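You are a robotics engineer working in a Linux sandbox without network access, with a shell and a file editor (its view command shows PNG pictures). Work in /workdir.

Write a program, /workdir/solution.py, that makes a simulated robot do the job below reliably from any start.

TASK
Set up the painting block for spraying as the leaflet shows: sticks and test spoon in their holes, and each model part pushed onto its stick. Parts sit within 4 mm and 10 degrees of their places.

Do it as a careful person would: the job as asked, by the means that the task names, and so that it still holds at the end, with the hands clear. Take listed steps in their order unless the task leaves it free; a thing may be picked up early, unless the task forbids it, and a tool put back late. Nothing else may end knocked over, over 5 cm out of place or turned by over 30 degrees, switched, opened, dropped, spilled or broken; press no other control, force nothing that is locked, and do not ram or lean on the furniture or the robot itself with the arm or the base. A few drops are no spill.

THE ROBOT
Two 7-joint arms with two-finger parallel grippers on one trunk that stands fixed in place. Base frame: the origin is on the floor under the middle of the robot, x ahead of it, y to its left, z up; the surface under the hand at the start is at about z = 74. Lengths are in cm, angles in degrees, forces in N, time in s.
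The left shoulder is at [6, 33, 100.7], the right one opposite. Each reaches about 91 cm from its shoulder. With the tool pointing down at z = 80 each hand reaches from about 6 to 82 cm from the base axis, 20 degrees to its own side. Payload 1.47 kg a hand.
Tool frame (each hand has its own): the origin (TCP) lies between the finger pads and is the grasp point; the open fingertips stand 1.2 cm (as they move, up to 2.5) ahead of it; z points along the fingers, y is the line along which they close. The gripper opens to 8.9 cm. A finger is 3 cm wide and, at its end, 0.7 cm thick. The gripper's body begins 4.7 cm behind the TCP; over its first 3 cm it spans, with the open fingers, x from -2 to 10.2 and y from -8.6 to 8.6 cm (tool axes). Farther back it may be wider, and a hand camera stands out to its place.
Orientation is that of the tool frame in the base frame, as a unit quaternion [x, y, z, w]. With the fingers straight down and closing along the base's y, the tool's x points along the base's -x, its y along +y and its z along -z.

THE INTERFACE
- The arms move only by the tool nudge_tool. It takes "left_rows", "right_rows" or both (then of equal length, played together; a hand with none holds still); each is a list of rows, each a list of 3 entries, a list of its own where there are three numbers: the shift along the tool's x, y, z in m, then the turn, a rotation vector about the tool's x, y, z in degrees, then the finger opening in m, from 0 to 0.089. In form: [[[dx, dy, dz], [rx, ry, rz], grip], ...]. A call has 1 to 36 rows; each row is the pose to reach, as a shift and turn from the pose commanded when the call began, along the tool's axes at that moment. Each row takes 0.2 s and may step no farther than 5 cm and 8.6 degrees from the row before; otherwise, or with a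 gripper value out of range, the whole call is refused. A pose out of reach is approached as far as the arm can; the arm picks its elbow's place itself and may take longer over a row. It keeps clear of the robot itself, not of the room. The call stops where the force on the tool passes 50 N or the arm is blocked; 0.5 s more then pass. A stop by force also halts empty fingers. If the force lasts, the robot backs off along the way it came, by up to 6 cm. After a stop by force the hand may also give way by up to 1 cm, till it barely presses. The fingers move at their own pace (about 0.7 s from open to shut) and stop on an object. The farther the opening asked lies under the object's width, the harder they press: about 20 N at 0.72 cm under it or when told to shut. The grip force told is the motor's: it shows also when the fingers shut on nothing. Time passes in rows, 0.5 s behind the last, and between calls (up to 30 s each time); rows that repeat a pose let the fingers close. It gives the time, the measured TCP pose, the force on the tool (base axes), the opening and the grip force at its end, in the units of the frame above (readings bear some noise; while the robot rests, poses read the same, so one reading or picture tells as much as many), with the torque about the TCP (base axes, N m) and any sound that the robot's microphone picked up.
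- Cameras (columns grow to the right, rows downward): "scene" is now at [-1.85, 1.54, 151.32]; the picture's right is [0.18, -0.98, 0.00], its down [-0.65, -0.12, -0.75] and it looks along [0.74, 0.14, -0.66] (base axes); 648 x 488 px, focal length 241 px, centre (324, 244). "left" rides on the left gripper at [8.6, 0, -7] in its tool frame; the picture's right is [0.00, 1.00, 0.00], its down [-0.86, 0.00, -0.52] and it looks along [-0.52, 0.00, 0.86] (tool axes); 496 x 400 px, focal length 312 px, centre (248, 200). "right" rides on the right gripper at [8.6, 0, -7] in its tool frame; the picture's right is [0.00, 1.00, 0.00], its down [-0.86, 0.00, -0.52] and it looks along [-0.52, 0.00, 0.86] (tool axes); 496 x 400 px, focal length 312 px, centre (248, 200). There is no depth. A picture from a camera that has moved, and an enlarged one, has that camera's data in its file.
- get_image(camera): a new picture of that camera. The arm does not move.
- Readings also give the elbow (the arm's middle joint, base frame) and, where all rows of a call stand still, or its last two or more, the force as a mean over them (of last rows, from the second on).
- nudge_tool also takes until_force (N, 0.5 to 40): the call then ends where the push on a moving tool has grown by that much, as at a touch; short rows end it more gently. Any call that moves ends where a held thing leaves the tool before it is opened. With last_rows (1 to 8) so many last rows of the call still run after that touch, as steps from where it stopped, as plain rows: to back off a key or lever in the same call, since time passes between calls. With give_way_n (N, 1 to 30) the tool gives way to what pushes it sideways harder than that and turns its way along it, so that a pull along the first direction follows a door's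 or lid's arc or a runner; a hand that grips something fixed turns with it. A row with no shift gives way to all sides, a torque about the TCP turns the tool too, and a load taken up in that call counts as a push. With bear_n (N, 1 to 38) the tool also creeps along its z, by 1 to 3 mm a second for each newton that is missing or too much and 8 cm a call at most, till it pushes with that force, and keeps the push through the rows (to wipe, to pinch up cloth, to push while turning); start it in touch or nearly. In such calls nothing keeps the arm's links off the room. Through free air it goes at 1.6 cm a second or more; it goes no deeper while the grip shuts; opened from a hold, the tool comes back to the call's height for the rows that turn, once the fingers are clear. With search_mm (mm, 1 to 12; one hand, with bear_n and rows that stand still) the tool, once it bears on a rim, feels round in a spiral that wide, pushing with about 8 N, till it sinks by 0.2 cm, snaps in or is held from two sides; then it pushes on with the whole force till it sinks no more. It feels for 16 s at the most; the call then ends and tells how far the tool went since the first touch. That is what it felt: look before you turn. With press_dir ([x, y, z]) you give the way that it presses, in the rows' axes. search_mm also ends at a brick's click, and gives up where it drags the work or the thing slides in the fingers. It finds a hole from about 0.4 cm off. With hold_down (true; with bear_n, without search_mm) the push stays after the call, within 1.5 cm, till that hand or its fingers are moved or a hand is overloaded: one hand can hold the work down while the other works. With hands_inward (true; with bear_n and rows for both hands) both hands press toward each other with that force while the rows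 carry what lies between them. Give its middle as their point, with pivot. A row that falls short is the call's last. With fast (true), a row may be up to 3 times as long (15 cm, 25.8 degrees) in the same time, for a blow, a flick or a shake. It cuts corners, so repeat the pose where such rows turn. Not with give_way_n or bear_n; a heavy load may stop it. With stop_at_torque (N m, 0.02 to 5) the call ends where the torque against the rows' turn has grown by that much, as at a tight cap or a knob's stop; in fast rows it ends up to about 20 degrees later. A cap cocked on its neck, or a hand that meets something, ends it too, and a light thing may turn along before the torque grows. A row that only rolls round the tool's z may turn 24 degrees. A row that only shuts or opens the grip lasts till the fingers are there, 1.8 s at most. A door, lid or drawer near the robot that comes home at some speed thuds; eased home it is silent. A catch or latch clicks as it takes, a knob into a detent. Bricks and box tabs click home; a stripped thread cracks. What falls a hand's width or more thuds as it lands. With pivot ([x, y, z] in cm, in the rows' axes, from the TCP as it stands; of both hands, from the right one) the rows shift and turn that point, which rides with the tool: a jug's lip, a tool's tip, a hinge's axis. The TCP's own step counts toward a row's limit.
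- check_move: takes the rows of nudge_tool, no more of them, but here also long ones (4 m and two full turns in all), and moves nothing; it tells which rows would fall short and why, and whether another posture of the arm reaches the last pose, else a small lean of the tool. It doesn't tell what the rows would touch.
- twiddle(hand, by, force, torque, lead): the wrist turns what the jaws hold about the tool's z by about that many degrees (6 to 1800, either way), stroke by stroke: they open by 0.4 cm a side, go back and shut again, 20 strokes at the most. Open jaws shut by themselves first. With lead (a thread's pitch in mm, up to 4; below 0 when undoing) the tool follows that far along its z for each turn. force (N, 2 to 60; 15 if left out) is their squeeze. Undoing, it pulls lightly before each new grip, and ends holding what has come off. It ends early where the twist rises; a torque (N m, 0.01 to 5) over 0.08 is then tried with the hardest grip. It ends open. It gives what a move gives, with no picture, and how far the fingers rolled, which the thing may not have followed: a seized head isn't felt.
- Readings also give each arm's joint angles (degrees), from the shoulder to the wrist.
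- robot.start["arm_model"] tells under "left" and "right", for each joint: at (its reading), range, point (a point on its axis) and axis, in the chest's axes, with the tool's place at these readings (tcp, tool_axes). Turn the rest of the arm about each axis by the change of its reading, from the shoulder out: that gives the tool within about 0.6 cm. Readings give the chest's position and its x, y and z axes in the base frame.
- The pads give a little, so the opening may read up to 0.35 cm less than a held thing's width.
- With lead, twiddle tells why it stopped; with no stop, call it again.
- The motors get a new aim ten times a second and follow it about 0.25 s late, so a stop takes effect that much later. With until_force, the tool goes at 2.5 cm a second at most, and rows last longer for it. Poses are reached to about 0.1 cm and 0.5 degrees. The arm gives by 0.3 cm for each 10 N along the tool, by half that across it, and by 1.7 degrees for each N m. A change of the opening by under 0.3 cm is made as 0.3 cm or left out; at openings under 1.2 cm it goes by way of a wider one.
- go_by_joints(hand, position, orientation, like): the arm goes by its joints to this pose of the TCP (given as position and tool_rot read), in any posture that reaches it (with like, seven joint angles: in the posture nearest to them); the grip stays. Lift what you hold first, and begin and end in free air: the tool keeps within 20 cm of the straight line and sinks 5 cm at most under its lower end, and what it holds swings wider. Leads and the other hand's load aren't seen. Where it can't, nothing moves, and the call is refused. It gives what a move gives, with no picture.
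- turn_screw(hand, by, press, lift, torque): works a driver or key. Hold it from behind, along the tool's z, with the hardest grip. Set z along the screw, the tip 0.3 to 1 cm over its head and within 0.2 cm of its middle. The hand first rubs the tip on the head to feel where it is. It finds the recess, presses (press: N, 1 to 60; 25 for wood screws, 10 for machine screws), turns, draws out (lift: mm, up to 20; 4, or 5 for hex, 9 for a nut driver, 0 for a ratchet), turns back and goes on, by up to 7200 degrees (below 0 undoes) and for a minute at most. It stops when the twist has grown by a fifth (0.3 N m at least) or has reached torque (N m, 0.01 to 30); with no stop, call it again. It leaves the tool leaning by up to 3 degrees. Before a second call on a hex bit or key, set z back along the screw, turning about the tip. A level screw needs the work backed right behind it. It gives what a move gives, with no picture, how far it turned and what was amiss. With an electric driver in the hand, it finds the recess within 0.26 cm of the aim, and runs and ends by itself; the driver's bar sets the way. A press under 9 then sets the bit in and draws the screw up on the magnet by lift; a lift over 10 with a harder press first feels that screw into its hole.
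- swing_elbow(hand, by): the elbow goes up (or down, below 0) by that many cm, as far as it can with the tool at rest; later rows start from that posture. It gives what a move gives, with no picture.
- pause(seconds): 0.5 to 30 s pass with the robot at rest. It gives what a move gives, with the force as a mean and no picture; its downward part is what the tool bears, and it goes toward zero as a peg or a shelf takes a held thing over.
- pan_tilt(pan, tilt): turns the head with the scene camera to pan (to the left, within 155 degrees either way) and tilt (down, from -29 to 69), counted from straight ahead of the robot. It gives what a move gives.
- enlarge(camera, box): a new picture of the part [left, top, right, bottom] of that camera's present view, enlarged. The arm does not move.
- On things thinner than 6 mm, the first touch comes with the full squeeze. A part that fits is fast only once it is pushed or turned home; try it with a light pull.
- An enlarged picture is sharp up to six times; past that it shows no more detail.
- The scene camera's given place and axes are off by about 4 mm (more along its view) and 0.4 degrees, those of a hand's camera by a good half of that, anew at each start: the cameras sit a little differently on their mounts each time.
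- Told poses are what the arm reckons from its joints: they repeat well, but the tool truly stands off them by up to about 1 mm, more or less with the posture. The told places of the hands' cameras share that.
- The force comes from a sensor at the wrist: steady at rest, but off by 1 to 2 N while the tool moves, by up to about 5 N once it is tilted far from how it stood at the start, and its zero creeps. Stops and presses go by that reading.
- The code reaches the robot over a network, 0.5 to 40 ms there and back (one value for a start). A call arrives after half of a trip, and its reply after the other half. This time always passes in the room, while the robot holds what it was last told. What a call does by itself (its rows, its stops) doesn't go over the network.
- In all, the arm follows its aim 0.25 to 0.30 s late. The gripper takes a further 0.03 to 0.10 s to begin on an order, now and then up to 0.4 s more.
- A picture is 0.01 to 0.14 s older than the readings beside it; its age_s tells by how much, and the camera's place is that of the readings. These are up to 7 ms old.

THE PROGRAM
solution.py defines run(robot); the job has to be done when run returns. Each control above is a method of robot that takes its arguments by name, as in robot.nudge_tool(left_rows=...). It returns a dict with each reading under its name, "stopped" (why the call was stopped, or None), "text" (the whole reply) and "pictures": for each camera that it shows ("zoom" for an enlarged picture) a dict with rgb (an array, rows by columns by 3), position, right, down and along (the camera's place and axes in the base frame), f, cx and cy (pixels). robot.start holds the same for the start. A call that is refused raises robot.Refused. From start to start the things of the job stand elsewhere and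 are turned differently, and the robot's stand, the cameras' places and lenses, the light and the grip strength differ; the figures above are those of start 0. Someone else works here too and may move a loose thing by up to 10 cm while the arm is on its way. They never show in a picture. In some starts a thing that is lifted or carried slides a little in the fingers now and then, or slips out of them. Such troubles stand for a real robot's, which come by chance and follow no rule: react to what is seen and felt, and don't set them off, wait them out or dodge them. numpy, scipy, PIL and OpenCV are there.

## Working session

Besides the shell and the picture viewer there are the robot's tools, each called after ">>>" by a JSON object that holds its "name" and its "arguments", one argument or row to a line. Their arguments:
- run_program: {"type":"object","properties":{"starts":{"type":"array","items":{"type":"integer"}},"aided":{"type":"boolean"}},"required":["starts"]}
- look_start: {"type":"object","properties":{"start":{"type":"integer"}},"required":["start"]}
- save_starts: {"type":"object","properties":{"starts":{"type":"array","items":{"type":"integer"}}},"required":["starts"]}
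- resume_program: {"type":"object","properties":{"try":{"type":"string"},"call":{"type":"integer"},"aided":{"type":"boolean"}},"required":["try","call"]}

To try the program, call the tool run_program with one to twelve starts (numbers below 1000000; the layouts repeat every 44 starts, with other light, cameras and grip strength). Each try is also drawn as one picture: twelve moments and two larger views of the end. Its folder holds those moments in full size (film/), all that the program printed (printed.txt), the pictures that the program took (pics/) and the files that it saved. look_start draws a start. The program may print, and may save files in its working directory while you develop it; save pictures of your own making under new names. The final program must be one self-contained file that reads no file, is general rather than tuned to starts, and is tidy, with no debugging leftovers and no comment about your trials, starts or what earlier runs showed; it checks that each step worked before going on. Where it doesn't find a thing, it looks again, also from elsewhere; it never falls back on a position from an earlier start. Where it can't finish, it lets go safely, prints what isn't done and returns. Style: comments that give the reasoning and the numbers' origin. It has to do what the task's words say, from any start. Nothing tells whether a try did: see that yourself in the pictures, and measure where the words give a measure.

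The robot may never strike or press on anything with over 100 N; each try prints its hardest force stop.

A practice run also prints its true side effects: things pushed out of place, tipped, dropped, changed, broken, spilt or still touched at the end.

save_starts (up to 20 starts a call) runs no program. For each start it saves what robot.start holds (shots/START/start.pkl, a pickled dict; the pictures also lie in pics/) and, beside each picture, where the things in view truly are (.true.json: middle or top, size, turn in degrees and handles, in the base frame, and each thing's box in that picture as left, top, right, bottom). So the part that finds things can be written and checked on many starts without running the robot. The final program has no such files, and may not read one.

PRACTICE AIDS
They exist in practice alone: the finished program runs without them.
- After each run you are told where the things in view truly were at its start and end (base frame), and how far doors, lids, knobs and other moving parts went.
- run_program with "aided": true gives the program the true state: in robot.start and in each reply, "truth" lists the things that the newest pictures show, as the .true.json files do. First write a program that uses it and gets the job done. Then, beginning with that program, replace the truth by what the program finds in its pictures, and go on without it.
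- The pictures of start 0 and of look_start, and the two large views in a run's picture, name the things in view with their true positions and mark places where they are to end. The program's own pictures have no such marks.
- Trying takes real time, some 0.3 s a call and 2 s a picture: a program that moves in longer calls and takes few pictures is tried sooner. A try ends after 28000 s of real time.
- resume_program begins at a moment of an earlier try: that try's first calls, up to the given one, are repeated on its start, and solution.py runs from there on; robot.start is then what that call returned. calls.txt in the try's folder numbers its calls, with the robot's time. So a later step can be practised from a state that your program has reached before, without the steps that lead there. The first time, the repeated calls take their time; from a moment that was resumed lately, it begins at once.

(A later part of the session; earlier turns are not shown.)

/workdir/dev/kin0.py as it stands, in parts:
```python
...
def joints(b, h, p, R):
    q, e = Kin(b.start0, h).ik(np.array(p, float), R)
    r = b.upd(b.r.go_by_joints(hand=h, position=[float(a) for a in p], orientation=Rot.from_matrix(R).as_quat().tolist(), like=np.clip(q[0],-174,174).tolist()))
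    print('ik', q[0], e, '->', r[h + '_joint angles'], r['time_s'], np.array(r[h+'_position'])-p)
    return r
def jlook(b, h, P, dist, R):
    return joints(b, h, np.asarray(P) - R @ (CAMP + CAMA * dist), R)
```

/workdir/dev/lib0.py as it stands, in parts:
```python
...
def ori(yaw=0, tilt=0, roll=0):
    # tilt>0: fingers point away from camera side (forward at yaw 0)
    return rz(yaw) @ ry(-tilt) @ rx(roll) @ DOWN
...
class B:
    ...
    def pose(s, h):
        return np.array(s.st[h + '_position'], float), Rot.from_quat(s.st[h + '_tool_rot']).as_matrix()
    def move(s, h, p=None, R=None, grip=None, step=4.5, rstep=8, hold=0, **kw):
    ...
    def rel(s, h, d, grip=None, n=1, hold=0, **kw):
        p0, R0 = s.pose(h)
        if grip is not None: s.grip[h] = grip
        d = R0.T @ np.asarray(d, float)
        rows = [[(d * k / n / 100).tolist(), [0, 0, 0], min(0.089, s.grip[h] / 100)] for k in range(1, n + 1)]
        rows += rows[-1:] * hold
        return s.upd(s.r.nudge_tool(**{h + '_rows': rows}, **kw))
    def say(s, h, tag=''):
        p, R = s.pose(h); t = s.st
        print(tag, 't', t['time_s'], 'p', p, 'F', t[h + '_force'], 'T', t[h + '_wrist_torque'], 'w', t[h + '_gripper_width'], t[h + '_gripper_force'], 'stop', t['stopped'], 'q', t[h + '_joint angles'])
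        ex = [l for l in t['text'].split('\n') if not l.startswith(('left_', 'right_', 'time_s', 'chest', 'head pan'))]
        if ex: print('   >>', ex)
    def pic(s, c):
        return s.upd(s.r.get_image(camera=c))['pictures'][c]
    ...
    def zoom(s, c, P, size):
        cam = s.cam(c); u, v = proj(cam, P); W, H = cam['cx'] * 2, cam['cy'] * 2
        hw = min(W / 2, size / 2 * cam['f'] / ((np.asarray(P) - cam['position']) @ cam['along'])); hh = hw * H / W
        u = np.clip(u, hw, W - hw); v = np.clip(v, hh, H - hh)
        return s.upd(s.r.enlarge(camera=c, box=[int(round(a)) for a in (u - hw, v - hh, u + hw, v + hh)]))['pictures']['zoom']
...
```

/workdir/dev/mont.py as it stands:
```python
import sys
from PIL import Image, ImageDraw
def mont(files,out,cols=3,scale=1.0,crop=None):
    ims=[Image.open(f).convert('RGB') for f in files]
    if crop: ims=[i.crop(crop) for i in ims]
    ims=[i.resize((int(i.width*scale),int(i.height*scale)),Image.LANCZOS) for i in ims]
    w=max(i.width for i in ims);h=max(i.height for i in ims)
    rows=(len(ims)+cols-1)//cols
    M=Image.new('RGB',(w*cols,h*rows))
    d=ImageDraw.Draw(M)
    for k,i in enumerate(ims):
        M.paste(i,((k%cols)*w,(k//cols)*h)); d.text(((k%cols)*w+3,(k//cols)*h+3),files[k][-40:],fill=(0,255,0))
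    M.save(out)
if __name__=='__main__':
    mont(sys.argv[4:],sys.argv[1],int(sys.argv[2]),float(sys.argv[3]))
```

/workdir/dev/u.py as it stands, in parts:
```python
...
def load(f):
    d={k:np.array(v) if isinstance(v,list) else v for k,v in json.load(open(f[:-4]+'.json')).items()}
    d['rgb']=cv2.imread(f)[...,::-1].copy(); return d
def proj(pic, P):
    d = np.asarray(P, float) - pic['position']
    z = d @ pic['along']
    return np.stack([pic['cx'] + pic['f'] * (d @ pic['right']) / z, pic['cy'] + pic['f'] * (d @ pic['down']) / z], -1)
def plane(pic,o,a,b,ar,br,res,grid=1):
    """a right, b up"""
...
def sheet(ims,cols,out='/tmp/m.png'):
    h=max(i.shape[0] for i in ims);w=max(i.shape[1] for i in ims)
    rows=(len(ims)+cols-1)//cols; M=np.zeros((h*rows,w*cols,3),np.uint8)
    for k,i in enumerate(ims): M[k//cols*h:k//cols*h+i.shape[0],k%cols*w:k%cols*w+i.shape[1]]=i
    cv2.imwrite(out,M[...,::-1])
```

View /tmp/m.png

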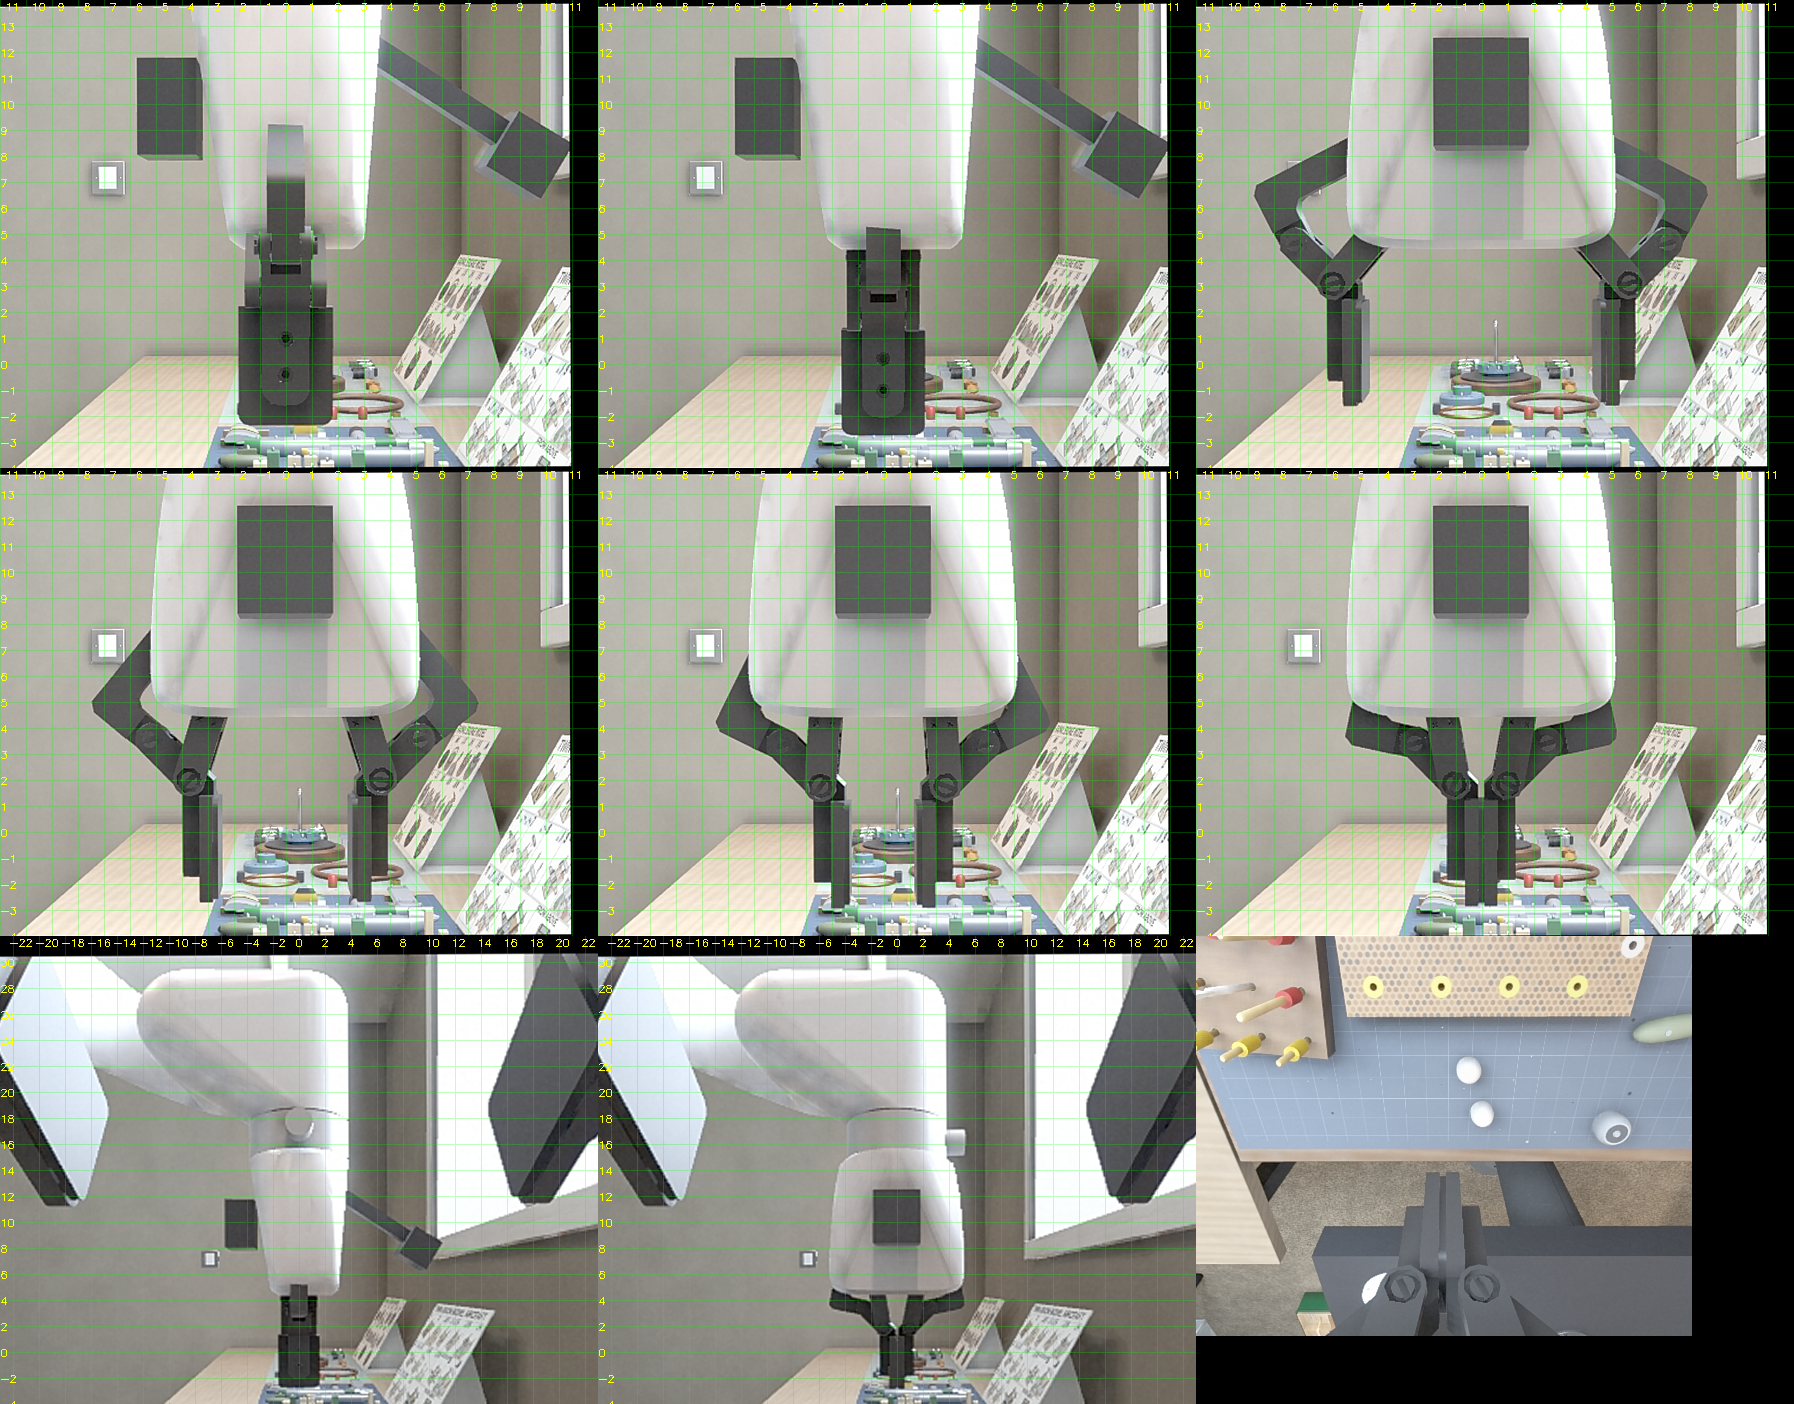

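```bash
cd /workdir; sed -i "s/^    print('ik'.*$//" dev/kin0.py; sed -i "s/'chest', 'head pan'))\]/'chest', 'head pan', 'left joints', 'right joints'))]/" dev/lib0.py
cat > dev/e3.py <<'E'
def run(robot):
    b = B(robot); b.start0 = robot.start
    joints(b, 'right', [35, -35, 110], ori(180, 0))
    joints(b, 'left', [35, 55, 110], ori(200, 0))
    b.pic('scene')
    C=[58.8, 21.0, 77.6]
    b.zoom('scene', C, 32); b.zoom('scene', [55.5,41.8,80], 25); b.zoom('scene', [55,-10,80], 50);  b.zoom('scene', [80,20,85], 60)
    for yaw,tilt,d in [(180,-31,27),(180,0,30),(90,-20,28),(-90,-20,28),(30,-20,28),(180,-20,42)]:
        jlook(b,'left',C,d,ori(yaw,tilt)); b.zoom('left', C, 30); print('L',*b.pose('left')[:1], b.st['left_tool_rot'])
    jlook(b,'left',[55.5,41.8,80],26,ori(180,-31.2)); b.zoom('left',[55.5,41.8,80],20); b.zoom('left',[55.5,41.8,85],5)
    joints(b, 'left', [20, 45, 105], ori(25, 58.8))
    jlook(b,'left',[55.5,41.8,81],30,ori(15,58.8)); b.zoom('left',[55.5,41.8,81],20); b.zoom('left',[51,38,80],10); b.zoom('left',[55.5,41.8,83],10)
    joints(b, 'left', [20, 45, 105], ori(25, 58.8))
    joints(b, 'left', [35, 55, 110], ori(200, 0))
    for yaw,tilt,d in [(225,-31,27),(180,-20,30),(-90,-20,28),(120,-10,28),(20,0,28),(225,-20,40)]:
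        try:
            jlook(b,'right',C,d,ori(yaw,tilt)); b.zoom('right', C, 30); print('R',*b.pose('right')[:1], b.st['right_tool_rot'])
        except robot.Refused as e: print(yaw,e)
    for P,s in [([51.9,2.2,75],11),([55.6,-6.3,75],6),([39.9,-9.2,75],6),([42.1,20.6,75],6)]:
        jlook(b,'right',P,25,ori(180,-31.2)); b.zoom('right',P,s)
    jlook(b,'right',[58,-18,75],38,ori(180,-31.2)); b.pic('right')
    jlook(b,'right',[58,-18,80],38,ori(-90,20)); b.pic('right')
    jlook(b,'right',[80,10,85],38,ori(75,25)); b.pic('right')
    joints(b, 'right', [35, -10, 100], ori(60, 58.8))
    for P,s,yaw,d in [([51.9,2.2,75.1],10,10,22),([55.6,-6.3,75.1],6,30,22),([42.1,20.6,75.4],6,70,20),([39.9,-9.2,74.7],6,0,18)]:
        try:
            jlook(b,'right',P,d,ori(yaw,58.8-9)); b.zoom('right',P,s)
        except robot.Refused as e: print(yaw,e)
E
cat dev/lib0.py dev/kin0.py dev/e3.py > solution.py
```

```text
(no output)
```

>>> {"name": "run_program", "arguments": {
  "starts": [2],
  "aided": true
}}

```text
start 2: the program crashed; ended at 32 s after 23 calls; force stops 0; side effects: none; picture: runs/007_start2/film.png
truly, at the start (base frame, cm): painting block middle [58.8, 21.0, 75.8], turned -90.0 degrees; short painting stick middle [51.7, 46.5, 78.8], turned -95.0 degrees; model wheel middle [39.9, -9.2, 74.7], turned 89.0 degrees; short painting stick middle [51.3, 42.3, 78.9], turned -95.0 degrees; model spinner middle [47.4, 22.3, 75.4], turned -150.0 degrees; short painting stick middle [51.0, 38.0, 78.9], turned -95.0 degrees; model wheel middle [69.7, 16.9, 74.7], turned -144.0 degrees; short painting stick middle [56.0, 46.2, 78.9], turned -95.0 degrees; model spinner middle [42.1, 20.6, 75.4], turned -165.0 degrees; tall painting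 stick middle [55.2, 37.5, 80.8], turned -95.0 degrees; primed drop tank middle [51.9, 2.2, 75.1], turned -80.0 degrees; tall painting stick middle [60.2, 45.7, 80.8], turned -95.0 degrees; round cowling middle [55.6, -6.3, 75.1], turned 120.0 degrees; tall painting stick middle [59.8, 41.4, 80.8], turned -95.0 degrees; primed drop tank middle [62.9, -2.1, 75.1], turned 66.0 degrees; tall painting stick middle [59.5, 37.1, 80.8], turned -95.0 degrees
truly, at the end (base frame, cm): painting block middle [58.8, 21.0, 75.8], turned -90.0 degrees; short painting stick middle [51.7, 46.5, 78.8], turned -95.0 degrees; model wheel middle [39.9, -9.2, 74.7], turned 89.0 degrees; short painting stick middle [51.3, 42.3, 78.9], turned -95.0 degrees; model spinner middle [47.4, 22.3, 75.4], turned -150.0 degrees; short painting stick middle [51.0, 38.0, 78.9], turned -95.0 degrees; model wheel middle [69.7, 16.9, 74.7], turned -144.0 degrees; short painting stick middle [56.0, 46.2, 78.9], turned -95.0 degrees; model spinner middle [42.1, 20.6, 75.4], turned -165.0 degrees; tall painting stick middle [55.2, 37.5, 80.8], turned -95.0 degrees; primed drop tank middle [51.9, 2.2, 75.1], turned -80.0 degrees; tall painting stick middle [60.2, 45.7, 80.8], turned -95.0 degrees; round cowling middle [55.6, -6.3, 75.1], turned 120.0 degrees; tall painting stick middle [59.8, 41.4, 80.8], turned -95.0 degrees; primed drop tank middle [62.9, -2.1, 75.1], turned 66.0 degrees; tall painting stick middle [59.5, 37.1, 80.8], turned -95.0 degrees
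L [55.1  21.03 94.2 ] [0.963, -0.001, 0.268, 0.0]
L [65.78 20.93 96.29] [1.0, 0.001, 0.0, -0.002]
L [58.77 21.3  95.6 ] [-0.695, 0.697, -0.124, -0.122]
L [58.75 20.74 95.54] [0.698, 0.694, 0.124, -0.124]
L [59.01 21.17 95.54] [-0.256, 0.951, -0.044, -0.167]
L [ 61.26  21.01 109.3 ] [0.985, -0.001, 0.174, 0.0]
Traceback (most recent call last):
  File "solution.py", line 118, in run
    joints(b, 'left', [20, 45, 105], ori(25, 58.8))
    ~~~~~~^^^^^^^^^^^^^^^^^^^^^^^^^^^^^^^^^^^^^^^^^
  File "solution.py", line 103, in joints
    r = b.upd(b.r.go_by_joints(hand=h, position=[float(a) for a in p], orientation=Rot.from_matrix(R).as_quat().tolist(), like=np.clip(q[0],-174,174).tolist()))
              ~~~~~~~~~~~~~~~~^^^^^^^^^^^^^^^^^^^^^^^^^^^^^^^^^^^^^^^^^^^^^^^^^^^^^^^^^^^^^^^^^^^^^^^^^^^^^^^^^^^^^^^^^^^^^^^^^^^^^^^^^^^^^^^^^^^^^^^^^^^^^^^^^
Refused: it found no way there; nothing moved
```

```bash
cd /workdir; cat > dev/e3.py <<'E'
def run(robot):
    b = B(robot); b.start0 = robot.start
    print('arm_model' in robot.start)
    def tr(h,P,d,R,*zs):
        try:
            jlook(b,h,P,d,R)
            for s in zs: b.zoom(h,P,s)
            return True
        except robot.Refused as e: print(P,e)
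    C=[58.8, 21.0, 77.6]
    joints(b, 'left', [35, 60, 110], ori(200, 0))
    for yaw,tilt,d in [(225,-31,27),(180,-20,30),(-90,-20,28),(120,-10,28),(20,0,28),(225,-20,40)]:
        if tr('right',C,d,ori(yaw,tilt),30): print('R',*b.pose('right')[:1], b.st['right_tool_rot'])
    for P,s in [([51.9,2.2,75],11),([55.6,-6.3,75],6),([39.9,-9.2,75],6),([42.1,20.6,75],6)]:
        tr('right',P,25,ori(180,-31.2),s)
    tr('right',[58,-18,75],38,ori(180,-31.2),100)
    tr('right',[58,-18,80],38,ori(-90,20),100)
    tr('right',[80,10,85],38,ori(75,25),100)
    if tr('right',[55.5,41.8,84],30,ori(70,58.8),20):
        b.zoom('right',[51,38,80],10); b.zoom('right',[55.5,41.8,83],10)
    joints(b, 'right', [40, 0, 100], ori(60, 58.8))
    for P,s,yaw,d in [([62.9,-2.1,75.1],10,-10,22),([55.6,-6.3,75.1],6,0,18),([42.1,20.6,75.4],6,70,20),([39.9,-9.2,74.7],6,70,18)]:
        b.rel('right',[0,0,8],n=2)
        tr('right',P,d,ori(yaw,58.8-17),s)
E
cat dev/lib0.py dev/kin0.py dev/e3.py > solution.py
```

```text
(no output)
```

>>> {"name": "resume_program", "arguments": {
  "try": "007_start2",
  "call": 22,
  "aided": true
}}

```text
start 2: the program ran to its end; ended at 77 s after 41 calls; force stops 0; side effects: none; picture: runs/008_start2/film.png
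truly, at the start (base frame, cm): painting block middle [58.8, 21.0, 75.8], turned -90.0 degrees; short painting stick middle [51.7, 46.5, 78.8], turned -95.0 degrees; model wheel middle [39.9, -9.2, 74.7], turned 89.0 degrees; short painting stick middle [51.3, 42.3, 78.9], turned -95.0 degrees; model spinner middle [47.4, 22.3, 75.4], turned -150.0 degrees; short painting stick middle [51.0, 38.0, 78.9], turned -95.0 degrees; model wheel middle [69.7, 16.9, 74.7], turned -144.0 degrees; short painting stick middle [56.0, 46.2, 78.9], turned -95.0 degrees; model spinner middle [42.1, 20.6, 75.4], turned -165.0 degrees; tall painting stick middle [55.2, 37.5, 80.8], turned -95.0 degrees; primed drop tank middle [51.9, 2.2, 75.1], turned -80.0 degrees; tall painting stick middle [60.2, 45.7, 80.8], turned -95.0 degrees; round cowling middle [55.6, -6.3, 75.1], turned 120.0 degrees; tall painting stick middle [59.8, 41.4, 80.8], turned -95.0 degrees; primed drop tank middle [62.9, -2.1, 75.1], turned 66.0 degrees; tall painting stick middle [59.5, 37.1, 80.8], turned -95.0 degrees
truly, at the end (base frame, cm): painting block middle [58.8, 21.0, 75.8], turned -90.0 degrees; short painting stick middle [51.7, 46.5, 78.8], turned -95.0 degrees; model wheel middle [39.9, -9.2, 74.7], turned 89.0 degrees; short painting stick middle [51.3, 42.3, 78.9], turned -95.0 degrees; model spinner middle [47.4, 22.3, 75.4], turned -150.0 degrees; short painting stick middle [51.0, 38.0, 78.9], turned -95.0 degrees; model wheel middle [69.7, 16.9, 74.7], turned -144.0 degrees; short painting stick middle [56.0, 46.2, 78.9], turned -95.0 degrees; model spinner middle [42.1, 20.6, 75.4], turned -165.0 degrees; tall painting stick middle [55.2, 37.5, 80.8], turned -95.0 degrees; primed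 drop tank middle [51.9, 2.2, 75.1], turned -80.0 degrees; tall painting stick middle [60.2, 45.7, 80.8], turned -95.0 degrees; round cowling middle [55.6, -6.3, 75.1], turned 120.0 degrees; tall painting stick middle [59.8, 41.4, 80.8], turned -95.0 degrees; primed drop tank middle [62.9, -2.1, 75.1], turned 66.0 degrees; tall painting stick middle [59.5, 37.1, 80.8], turned -95.0 degrees
True
R [56.25 18.35 94.2 ] [0.891, 0.367, 0.247, -0.103]
[58.8, 21.0, 77.6] it found no way there; nothing moved
R [58.85 20.6  95.57] [0.696, 0.696, 0.123, -0.123]
[58.8, 21.0, 77.6] it found no way there; nothing moved
[58.8, 21.0, 77.6] it found no way there; nothing moved
[58.8, 21.0, 77.6] it found no way there; nothing moved
```

```bash
cd /workdir; ls runs/008_start2/pics/*zoom.png | wc -l; python3 dev/mont.py /tmp/m.png 4 1 $(ls runs/008_start2/pics/*zoom.png | tail -14) $(ls runs/007_start2/pics/*zoom.png | tail -2)
```

```text
17
```

View /tmp/m.png

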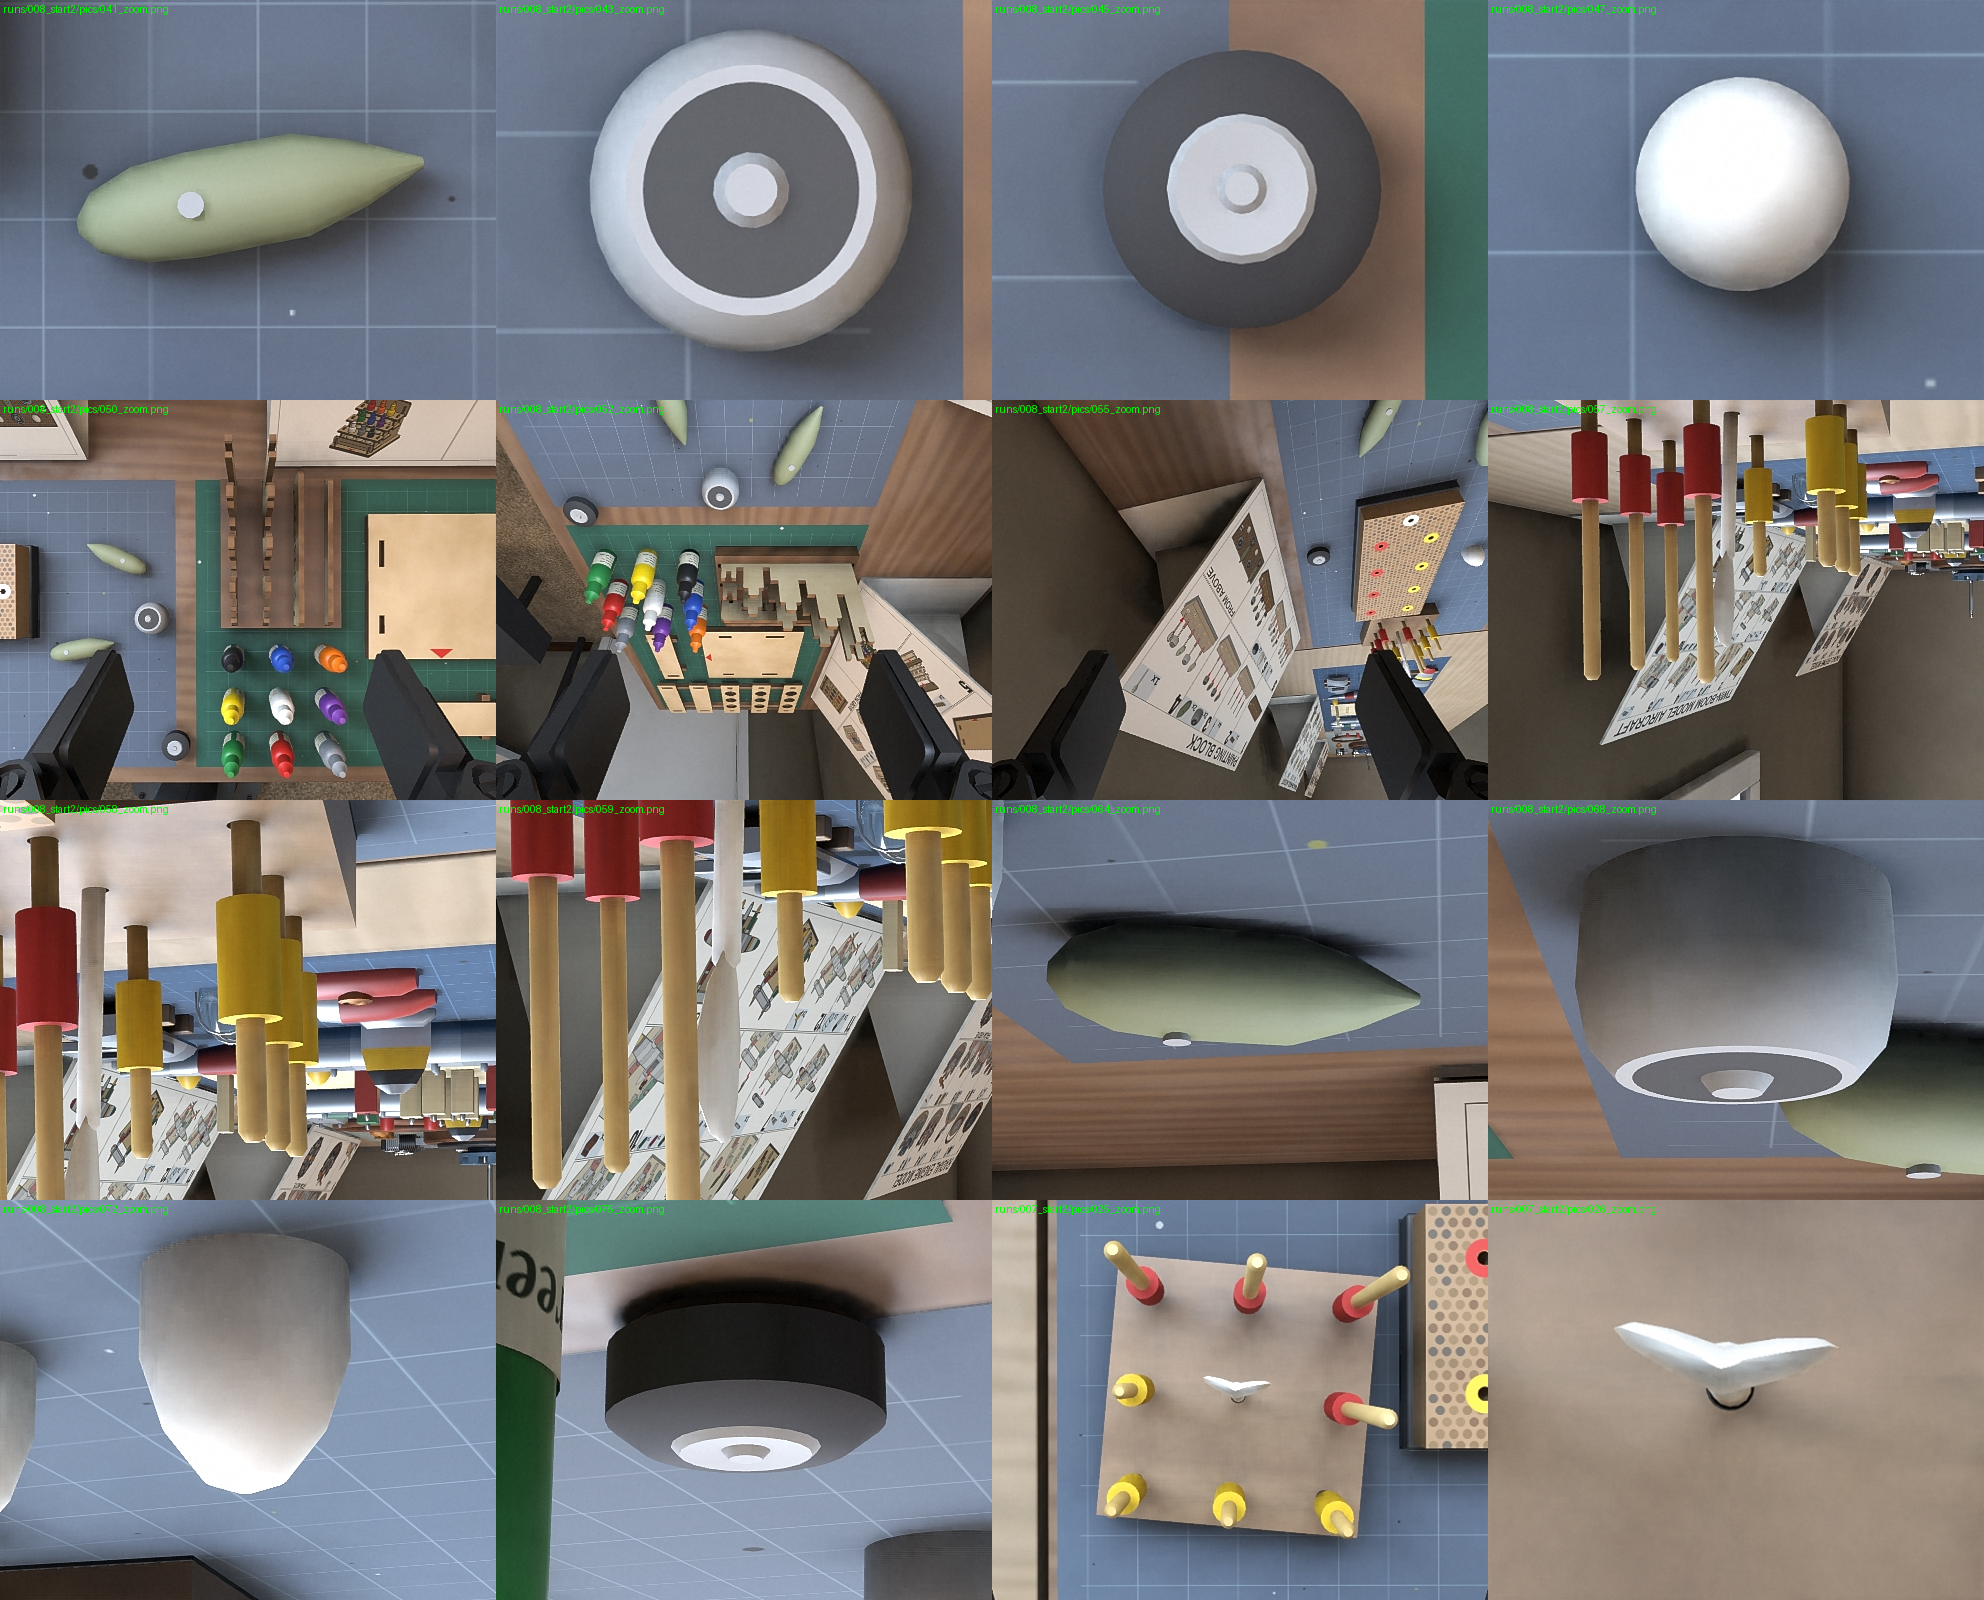

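```bash
cd /workdir; cat > dev/m1.py <<'E'
import sys; sys.path.insert(0,'dev')
from u import *
from scipy.spatial.transform import Rotation as Rot
from scipy.optimize import least_squares
from scipy.ndimage import map_coordinates, gaussian_filter1d
def back(p,uv,z):
    uv=np.asarray(uv,float)
    d=p['along']+(uv[...,:1]-p['cx'])/p['f']*p['right']+(uv[...,1:]-p['cy'])/p['f']*p['down']
    return p['position']+d*(z-p['position'][2])/d[...,2:]
def ring(p,c,r0,w):
    c=np.array(c,float)
    for it in range(3):
        a=np.linspace(0,2*np.pi,48,endpoint=False); rs=np.linspace(r0-w,r0+w,61)
        D=np.stack([np.cos(a),np.sin(a),0*a],1)
        uv=proj(p,c+D[:,None]*rs[None,:,None])-.5
        S=np.stack([map_coordinates(p['rgb'][...,k].astype(float),[uv[...,1],uv[...,0]],order=1) for k in range(3)],-1)
        g=np.linalg.norm(gaussian_filter1d(S,3,axis=1,order=1),axis=2)
        r=rs[g.argmax(1)]
        A=np.c_[D[:,:2],np.ones(48)]
        x=least_squares(lambda x:A@x-r,[0,0,np.median(r)],loss='cauchy',f_scale=.02).x
        c[:2]+=x[:2]
    return c,x[2],np.median(abs(A@x-r))
fs=sorted(glob.glob('runs/007_start2/pics/*zoom.png'))
L=[load(f) for f in fs[4:10]]
Rr=[load(f) for f in sorted(glob.glob('runs/008_start2/pics/*zoom.png'))[1:3]]
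p=L[0]
g=p['rgb'].max(2); n,lab,st,ce=cv2.connectedComponentsWithStats((g<70).astype(np.uint8))
H=back(p,ce[(st[:,4]>20)&(st[:,4]<200)]+.5,77.6); H=H[(abs(H[:,0]-58.8)<4)&(abs(H[:,1]-21)<12)]
print(H-[58.8,21,0])
if __name__=='__main__':
  obs=[]
  for k,p in enumerate(L+Rr+[load(fs[0])]):
    o=[]
    for h in H:
        # coarse: darkest blob near
        im=plane(p,h,[1,0,0],[0,1,0],(-1,1),(-1,1),20,0).max(2).astype(np.float32); im=cv2.GaussianBlur(im,(0,0),3); v,u=np.unravel_index(im.argmin(),im.shape)
        c=h+[u/20-1,1-v/20,0]
        c1,r1,e1=ring(p,c,.33,.17); c2,r2,e2=ring(p,c1,.9,.25)
        o.append((c1,r1,e1,c2,r2,e2))
    print(k,np.mean([x[3] for x in o],0)-H.mean(0),np.array([x[1] for x in o]),np.array([x[4] for x in o]),np.abs([x[3]-x[0] for x in o]).max(0))
    obs.append(proj(p,np.array([x[3] for x in o])))
  def fix(p,x):
    M=np.stack([p['right'],p['down'],p['along']],1); M2=M@Rot.from_rotvec(x[3:6],degrees=True).as_matrix()
    return dict(p,position=p['position']+M@x[:3],right=M2[:,0],down=M2[:,1],along=M2[:,2])
  def res(x):
    P=np.c_[x[7:].reshape(-1,2),np.full(len(H),x[6])]
    return np.concatenate([(back(fix(p,x),o,x[6])-P)[:,:2].ravel()/.02 for p,o in zip(L,obs)]+[x[:3]/.25,x[3:6]/.25])
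  s=least_squares(res,np.r_[np.zeros(6),77.6,H[:,:2].ravel()])
  np.set_printoptions(precision=3)
  print(s.x[:7],np.sqrt(np.diag(np.linalg.inv(s.jac.T@s.jac)))[:7]); print(s.x[7:].reshape(-1,2)-[58.8,21]); r=res(s.x)[:-6].reshape(6,-1,2)*.02; print(r.mean(1),r.std(1))
  import pickle; pickle.dump(s.x[:6],open('/tmp/calL.pkl','wb'))
  sheet([plane(fix(L[0],s.x),[58.8,21,s.x[6]],[0,-1,0],[1,0,0],(-15,15),(-8,8),30)],1)
E
python3 dev/m1.py
```

```text
[[  2.86   9.91  77.6 ]
 [  2.88   4.17  77.6 ]
 [  2.91  -1.6   77.6 ]
 [  2.93  -7.35  77.6 ]
 [ -0.02 -11.12  77.6 ]
 [ -3.04  -1.62  77.6 ]
 [ -3.    -7.36  77.6 ]
 [ -3.1    9.9   77.6 ]
 [ -3.08   4.14  77.6 ]]
0 [-0.01 -0.01  0.  ] [0.3  0.3  0.3  0.3  0.32 0.31 0.31 0.31 0.31] [0.85 0.91 0.85 0.86 0.87 0.86 0.86 0.86 0.86] [0.02 0.07 0.  ]
1 [ 0.05 -0.03  0.  ] [0.3  0.3  0.3  0.3  0.31 0.31 0.31 0.31 0.31] [0.85 0.87 0.85 0.85 0.86 0.86 0.86 0.86 0.86] [0.02 0.03 0.  ]
2 [ 0.01 -0.02  0.  ] [0.3  0.3  0.3  0.3  0.16 0.31 0.31 0.3  0.31] [0.85 0.87 0.85 0.85 0.66 0.86 0.86 0.86 0.86] [0.01 0.04 0.  ]
3 [ 0.08 -0.09  0.  ] [0.3  0.3  0.3  0.3  0.31 0.31 0.31 0.31 0.31] [0.85 0.9  0.85 0.85 0.87 0.86 0.86 0.86 0.86] [0.03 0.06 0.  ]
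4 [0.2  0.02 0.  ] [0.3  0.3  0.3  0.3  0.31 0.31 0.31 0.31 0.31] [0.85 0.89 0.85 0.85 0.87 0.86 0.86 0.86 0.86] [0.03 0.06 0.  ]
5 [ 0.03 -0.03  0.  ] [0.3  0.3  0.3  0.3  0.31 0.31 0.31 0.31 0.31] [0.85 0.87 0.85 0.86 0.87 0.86 0.86 0.86 0.86] [0.01 0.01 0.  ]
6 [0.19 0.15 0.  ] [0.3  0.3  0.3  0.31 0.31 0.31 0.31 0.31 0.31] [0.85 0.89 0.85 0.85 0.86 0.86 0.86 0.86 0.85] [0.03 0.06 0.  ]
7 [0.09 0.19 0.  ] [0.3  0.3  0.31 0.3  0.31 0.31 0.31 0.31 0.31] [0.85 0.9  0.85 0.85 0.86 0.85 0.85 0.86 0.85] [0.02 0.05 0.  ]
8 [-0.21  0.04  0.  ] [0.31 0.31 0.31 0.31 0.32 0.31 0.32 0.32 0.32] [0.86 0.88 0.86 0.86 0.88 0.87 0.87 0.87 0.87] [0.04 0.02 0.  ]
[-0.06  -0.163  1.036 -0.154  0.104  0.997 77.486] [0.016 0.017 0.074 0.031 0.03  0.164 0.016]
[[  3.043   9.562]
 [  2.984   4.017]
 [  2.897  -1.609]
 [  2.824  -7.205]
 [ -0.301 -10.973]
 [ -2.89   -1.543]
 [ -2.963  -7.136]
 [ -2.74    9.64 ]
 [ -2.815   4.051]]
[[ 0.013  0.039]
 [ 0.007 -0.007]
 [-0.054 -0.048]
 [-0.011  0.013]
 [ 0.064  0.013]
 [-0.018 -0.01 ]] [[0.058 0.057]
 [0.052 0.042]
 [0.285 0.199]
 [0.061 0.053]
 [0.058 0.055]
 [0.066 0.059]]
```

View /tmp/m.png

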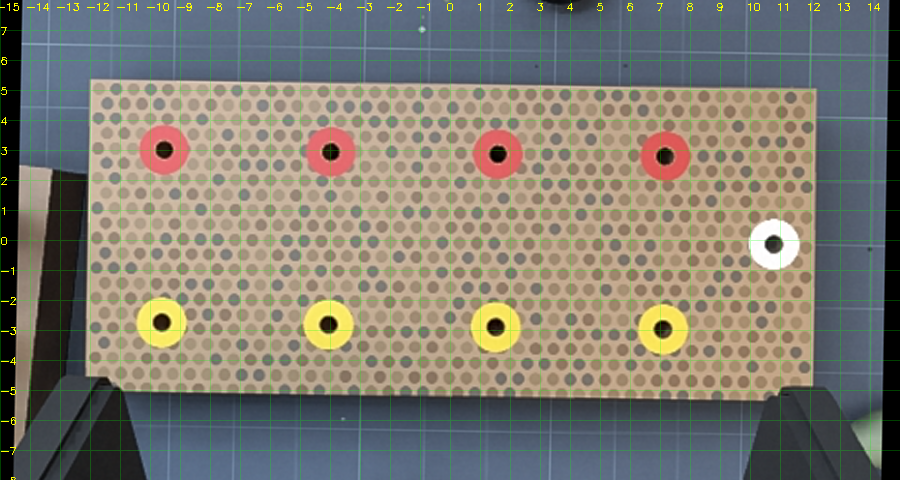

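```bash
cd /workdir; sed -i 's/obs.append(proj(p,np.array(\[x\[3\] for x in o\])))/obs.append(proj(p,np.array([x[0] for x in o])))/; s/H\[:,:2\].ravel()\])$/H[:,:2].ravel()],loss="cauchy",f_scale=3)/; s/print(r.mean(1),r.std(1))/print(np.c_[np.median(r,1),np.median(abs(r-np.median(r,1)[:,None]),1)])/' dev/m1.py; python3 dev/m1.py | tail -16
python3 - <<'E'
import sys; sys.path.insert(0,'dev')
from u import *
fs=sorted(glob.glob('runs/008_start2/pics/*zoom.png'))
P={f[-12:-9]:load(f) for f in fs}
def side(p,c,ar,br,res,grid):
    d=np.array(c)-p['position']; d[2]=0; d/=np.linalg.norm(d)
    return plane(p,c,[d[1],-d[0],0],[0,0,1],ar,br,res,grid)
ims=[side(P['057'],[55.2,37.5,0],(-3,3),(76,88),50,.5),side(P['058'],[51,38,0],(-3,3),(76,88),50,.5),side(P['057'],[55.6,41.8,0],(-3,3),(76,88),50,.5)]
q=load('runs/004_start5/pics/018_zoom.png'); ims+=[side(q,[60.55,38.1,0],(-3,3),(76,88),50,.5)]
a=np.radians(-80); ims+=[plane(P['041'],[51.9+.1,2.2+.15,75.05],[np.sin(a),-np.cos(a),0],[np.cos(a),np.sin(a),0],(-2.2,2.2),(-4.4,4.4),68,.5)]
z=cv2.imread('runs/004_start5/pics/008_zoom.png')[...,::-1][::-1,::-1]; ims+=[cv2.resize(z[60:180,370:430],None,fx=5,fy=5,interpolation=cv2.INTER_CUBIC)]
sheet(ims,6)
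E
```

```text
[ 0.069 -0.129  0.032 -0.033 -0.102 -0.026 77.454] [0.017 0.017 0.077 0.031 0.031 0.173 0.017]
[[  2.976   9.954]
 [  3.003   4.167]
 [  3.034  -1.623]
 [  3.061  -7.407]
 [  0.087 -11.219]
 [ -2.954  -1.651]
 [ -2.924  -7.441]
 [ -3.012   9.929]
 [ -2.983   4.137]]
[[-0.001 -0.007  0.006  0.004]
 [-0.002 -0.025  0.009  0.005]
 [ 0.011  0.005  0.001  0.003]
 [-0.012  0.014  0.003  0.003]
 [ 0.006  0.001  0.002  0.001]
 [-0.001  0.004  0.003  0.002]]
```

View /tmp/m.png

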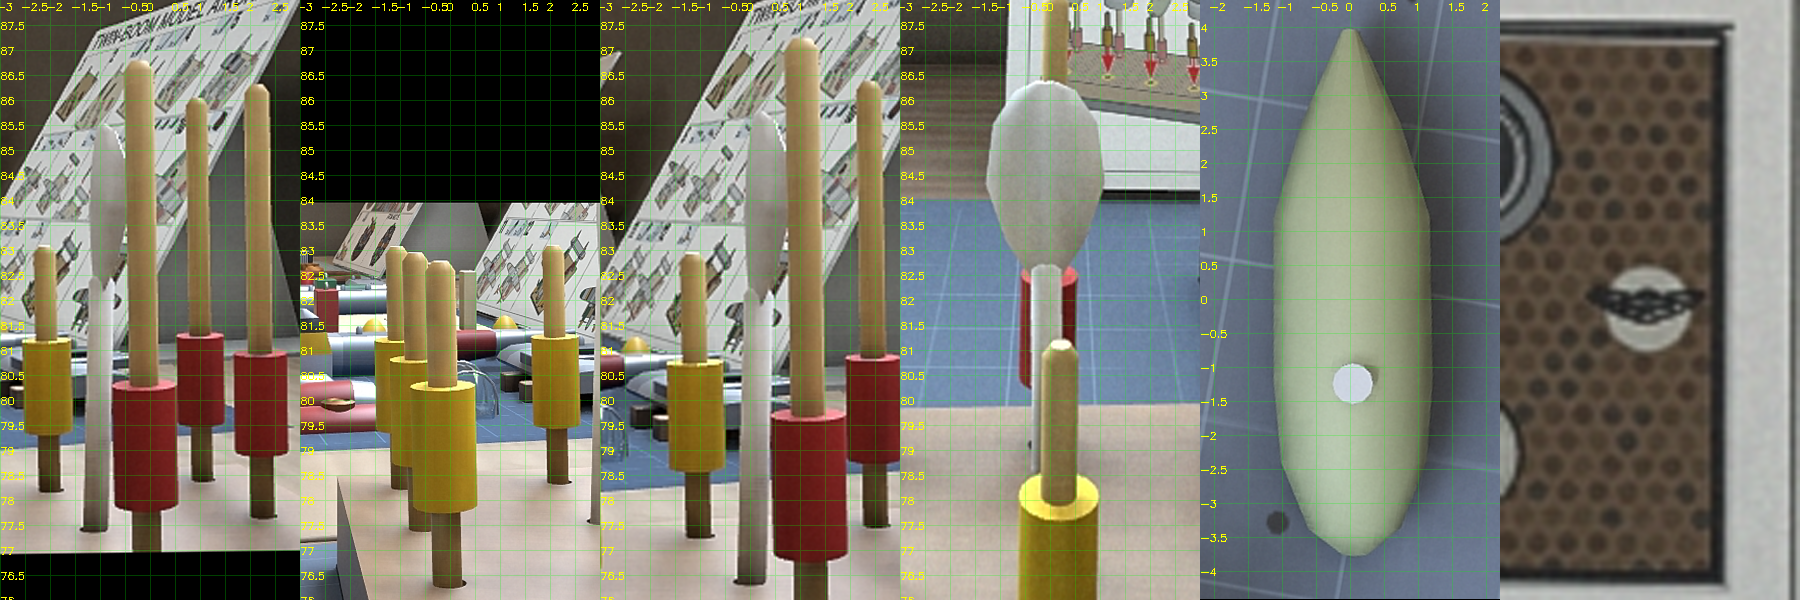

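```bash
cd /workdir; cat >> dev/kin0.py <<'E'
def ln(b,h,tag=''):
    t=b.st
    ex = [l for l in t['text'].split('\n') if not l.startswith(('left_', 'right_', 'time_s', 'chest', 'head pan', 'left joints', 'right joints'))]
    print(tag, t['time_s'], t[h+'_position'], 'F', t[h+'_force'], 'T', t[h+'_wrist_torque'], 'w', t[h+'_gripper_width'], t[h+'_gripper_force'], t['stopped'] or '', ex or '')
def near(b,P,cam='scene'):
    b.zoom(cam,P,16)
    t=min(b.truth,key=lambda t:np.linalg.norm(np.array(t['centre'])-P)); print('   truth',t['name'],t['centre'],t['yaw'],t['tilt'],t['foot_top_z'])
E
cat > dev/e4.py <<'E'
def run(robot):
    b = B(robot); b.start0 = robot.start; h='left'
    joints(b, 'right', [40, -20, 105], ori(180, 0))
    jlook(b,'right',[61.8,28,83],32,ori(80,50))
    R=ori(175,0)
    joints(b,h,[55.15,37.3,95],R)
    b.move(h,[55.15,37.3,92],R,grip=2.4)
    b.move(h,[55.15,37.3,84],R); ln(b,h)
    b.rel(h,[0,0,0],grip=0); ln(b,h,'shut')
    b.zoom(h,[55.15,37.3,79],10)
    for i in range(3): b.rel(h,[0,0,.8]); ln(b,h)
    b.move(h,[55.15,37.3,98],R); ln(b,h); near(b,[55.15,37.3,94.8])
    b.move(h,[61.8,31,98],R)
    b.move(h,[61.8,31,88],R); b.move(h,[61.78,30.95,87.3],R); ln(b,h); near(b,[61.8,31,84],'right')
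    b.zoom(h,[61.8,31,79],10)
    for i in range(20):
        b.rel(h,[0,0,-.25],hold=1); ln(b,h)
        if abs(b.st[h+'_force'][2])>25: break
    near(b,[61.8,31,81],'right'); b.zoom(h,[61.8,31,79],10)
    for i in range(5):
        b.rel(h,[0,0,.25],hold=1); ln(b,h)
    near(b,[61.8,31,81],'right')
    b.rel(h,[0,0,0],hold=5,bear_n=20); ln(b,h,'bear')
    b.rel(h,[0,0,0],grip=2.4); ln(b,h,'open')
    b.move(h,[61.8,31,98],R); near(b,[61.8,31,81],'right')
E
cat dev/lib0.py dev/kin0.py dev/e4.py > solution.py
```

```text
(no output)
```

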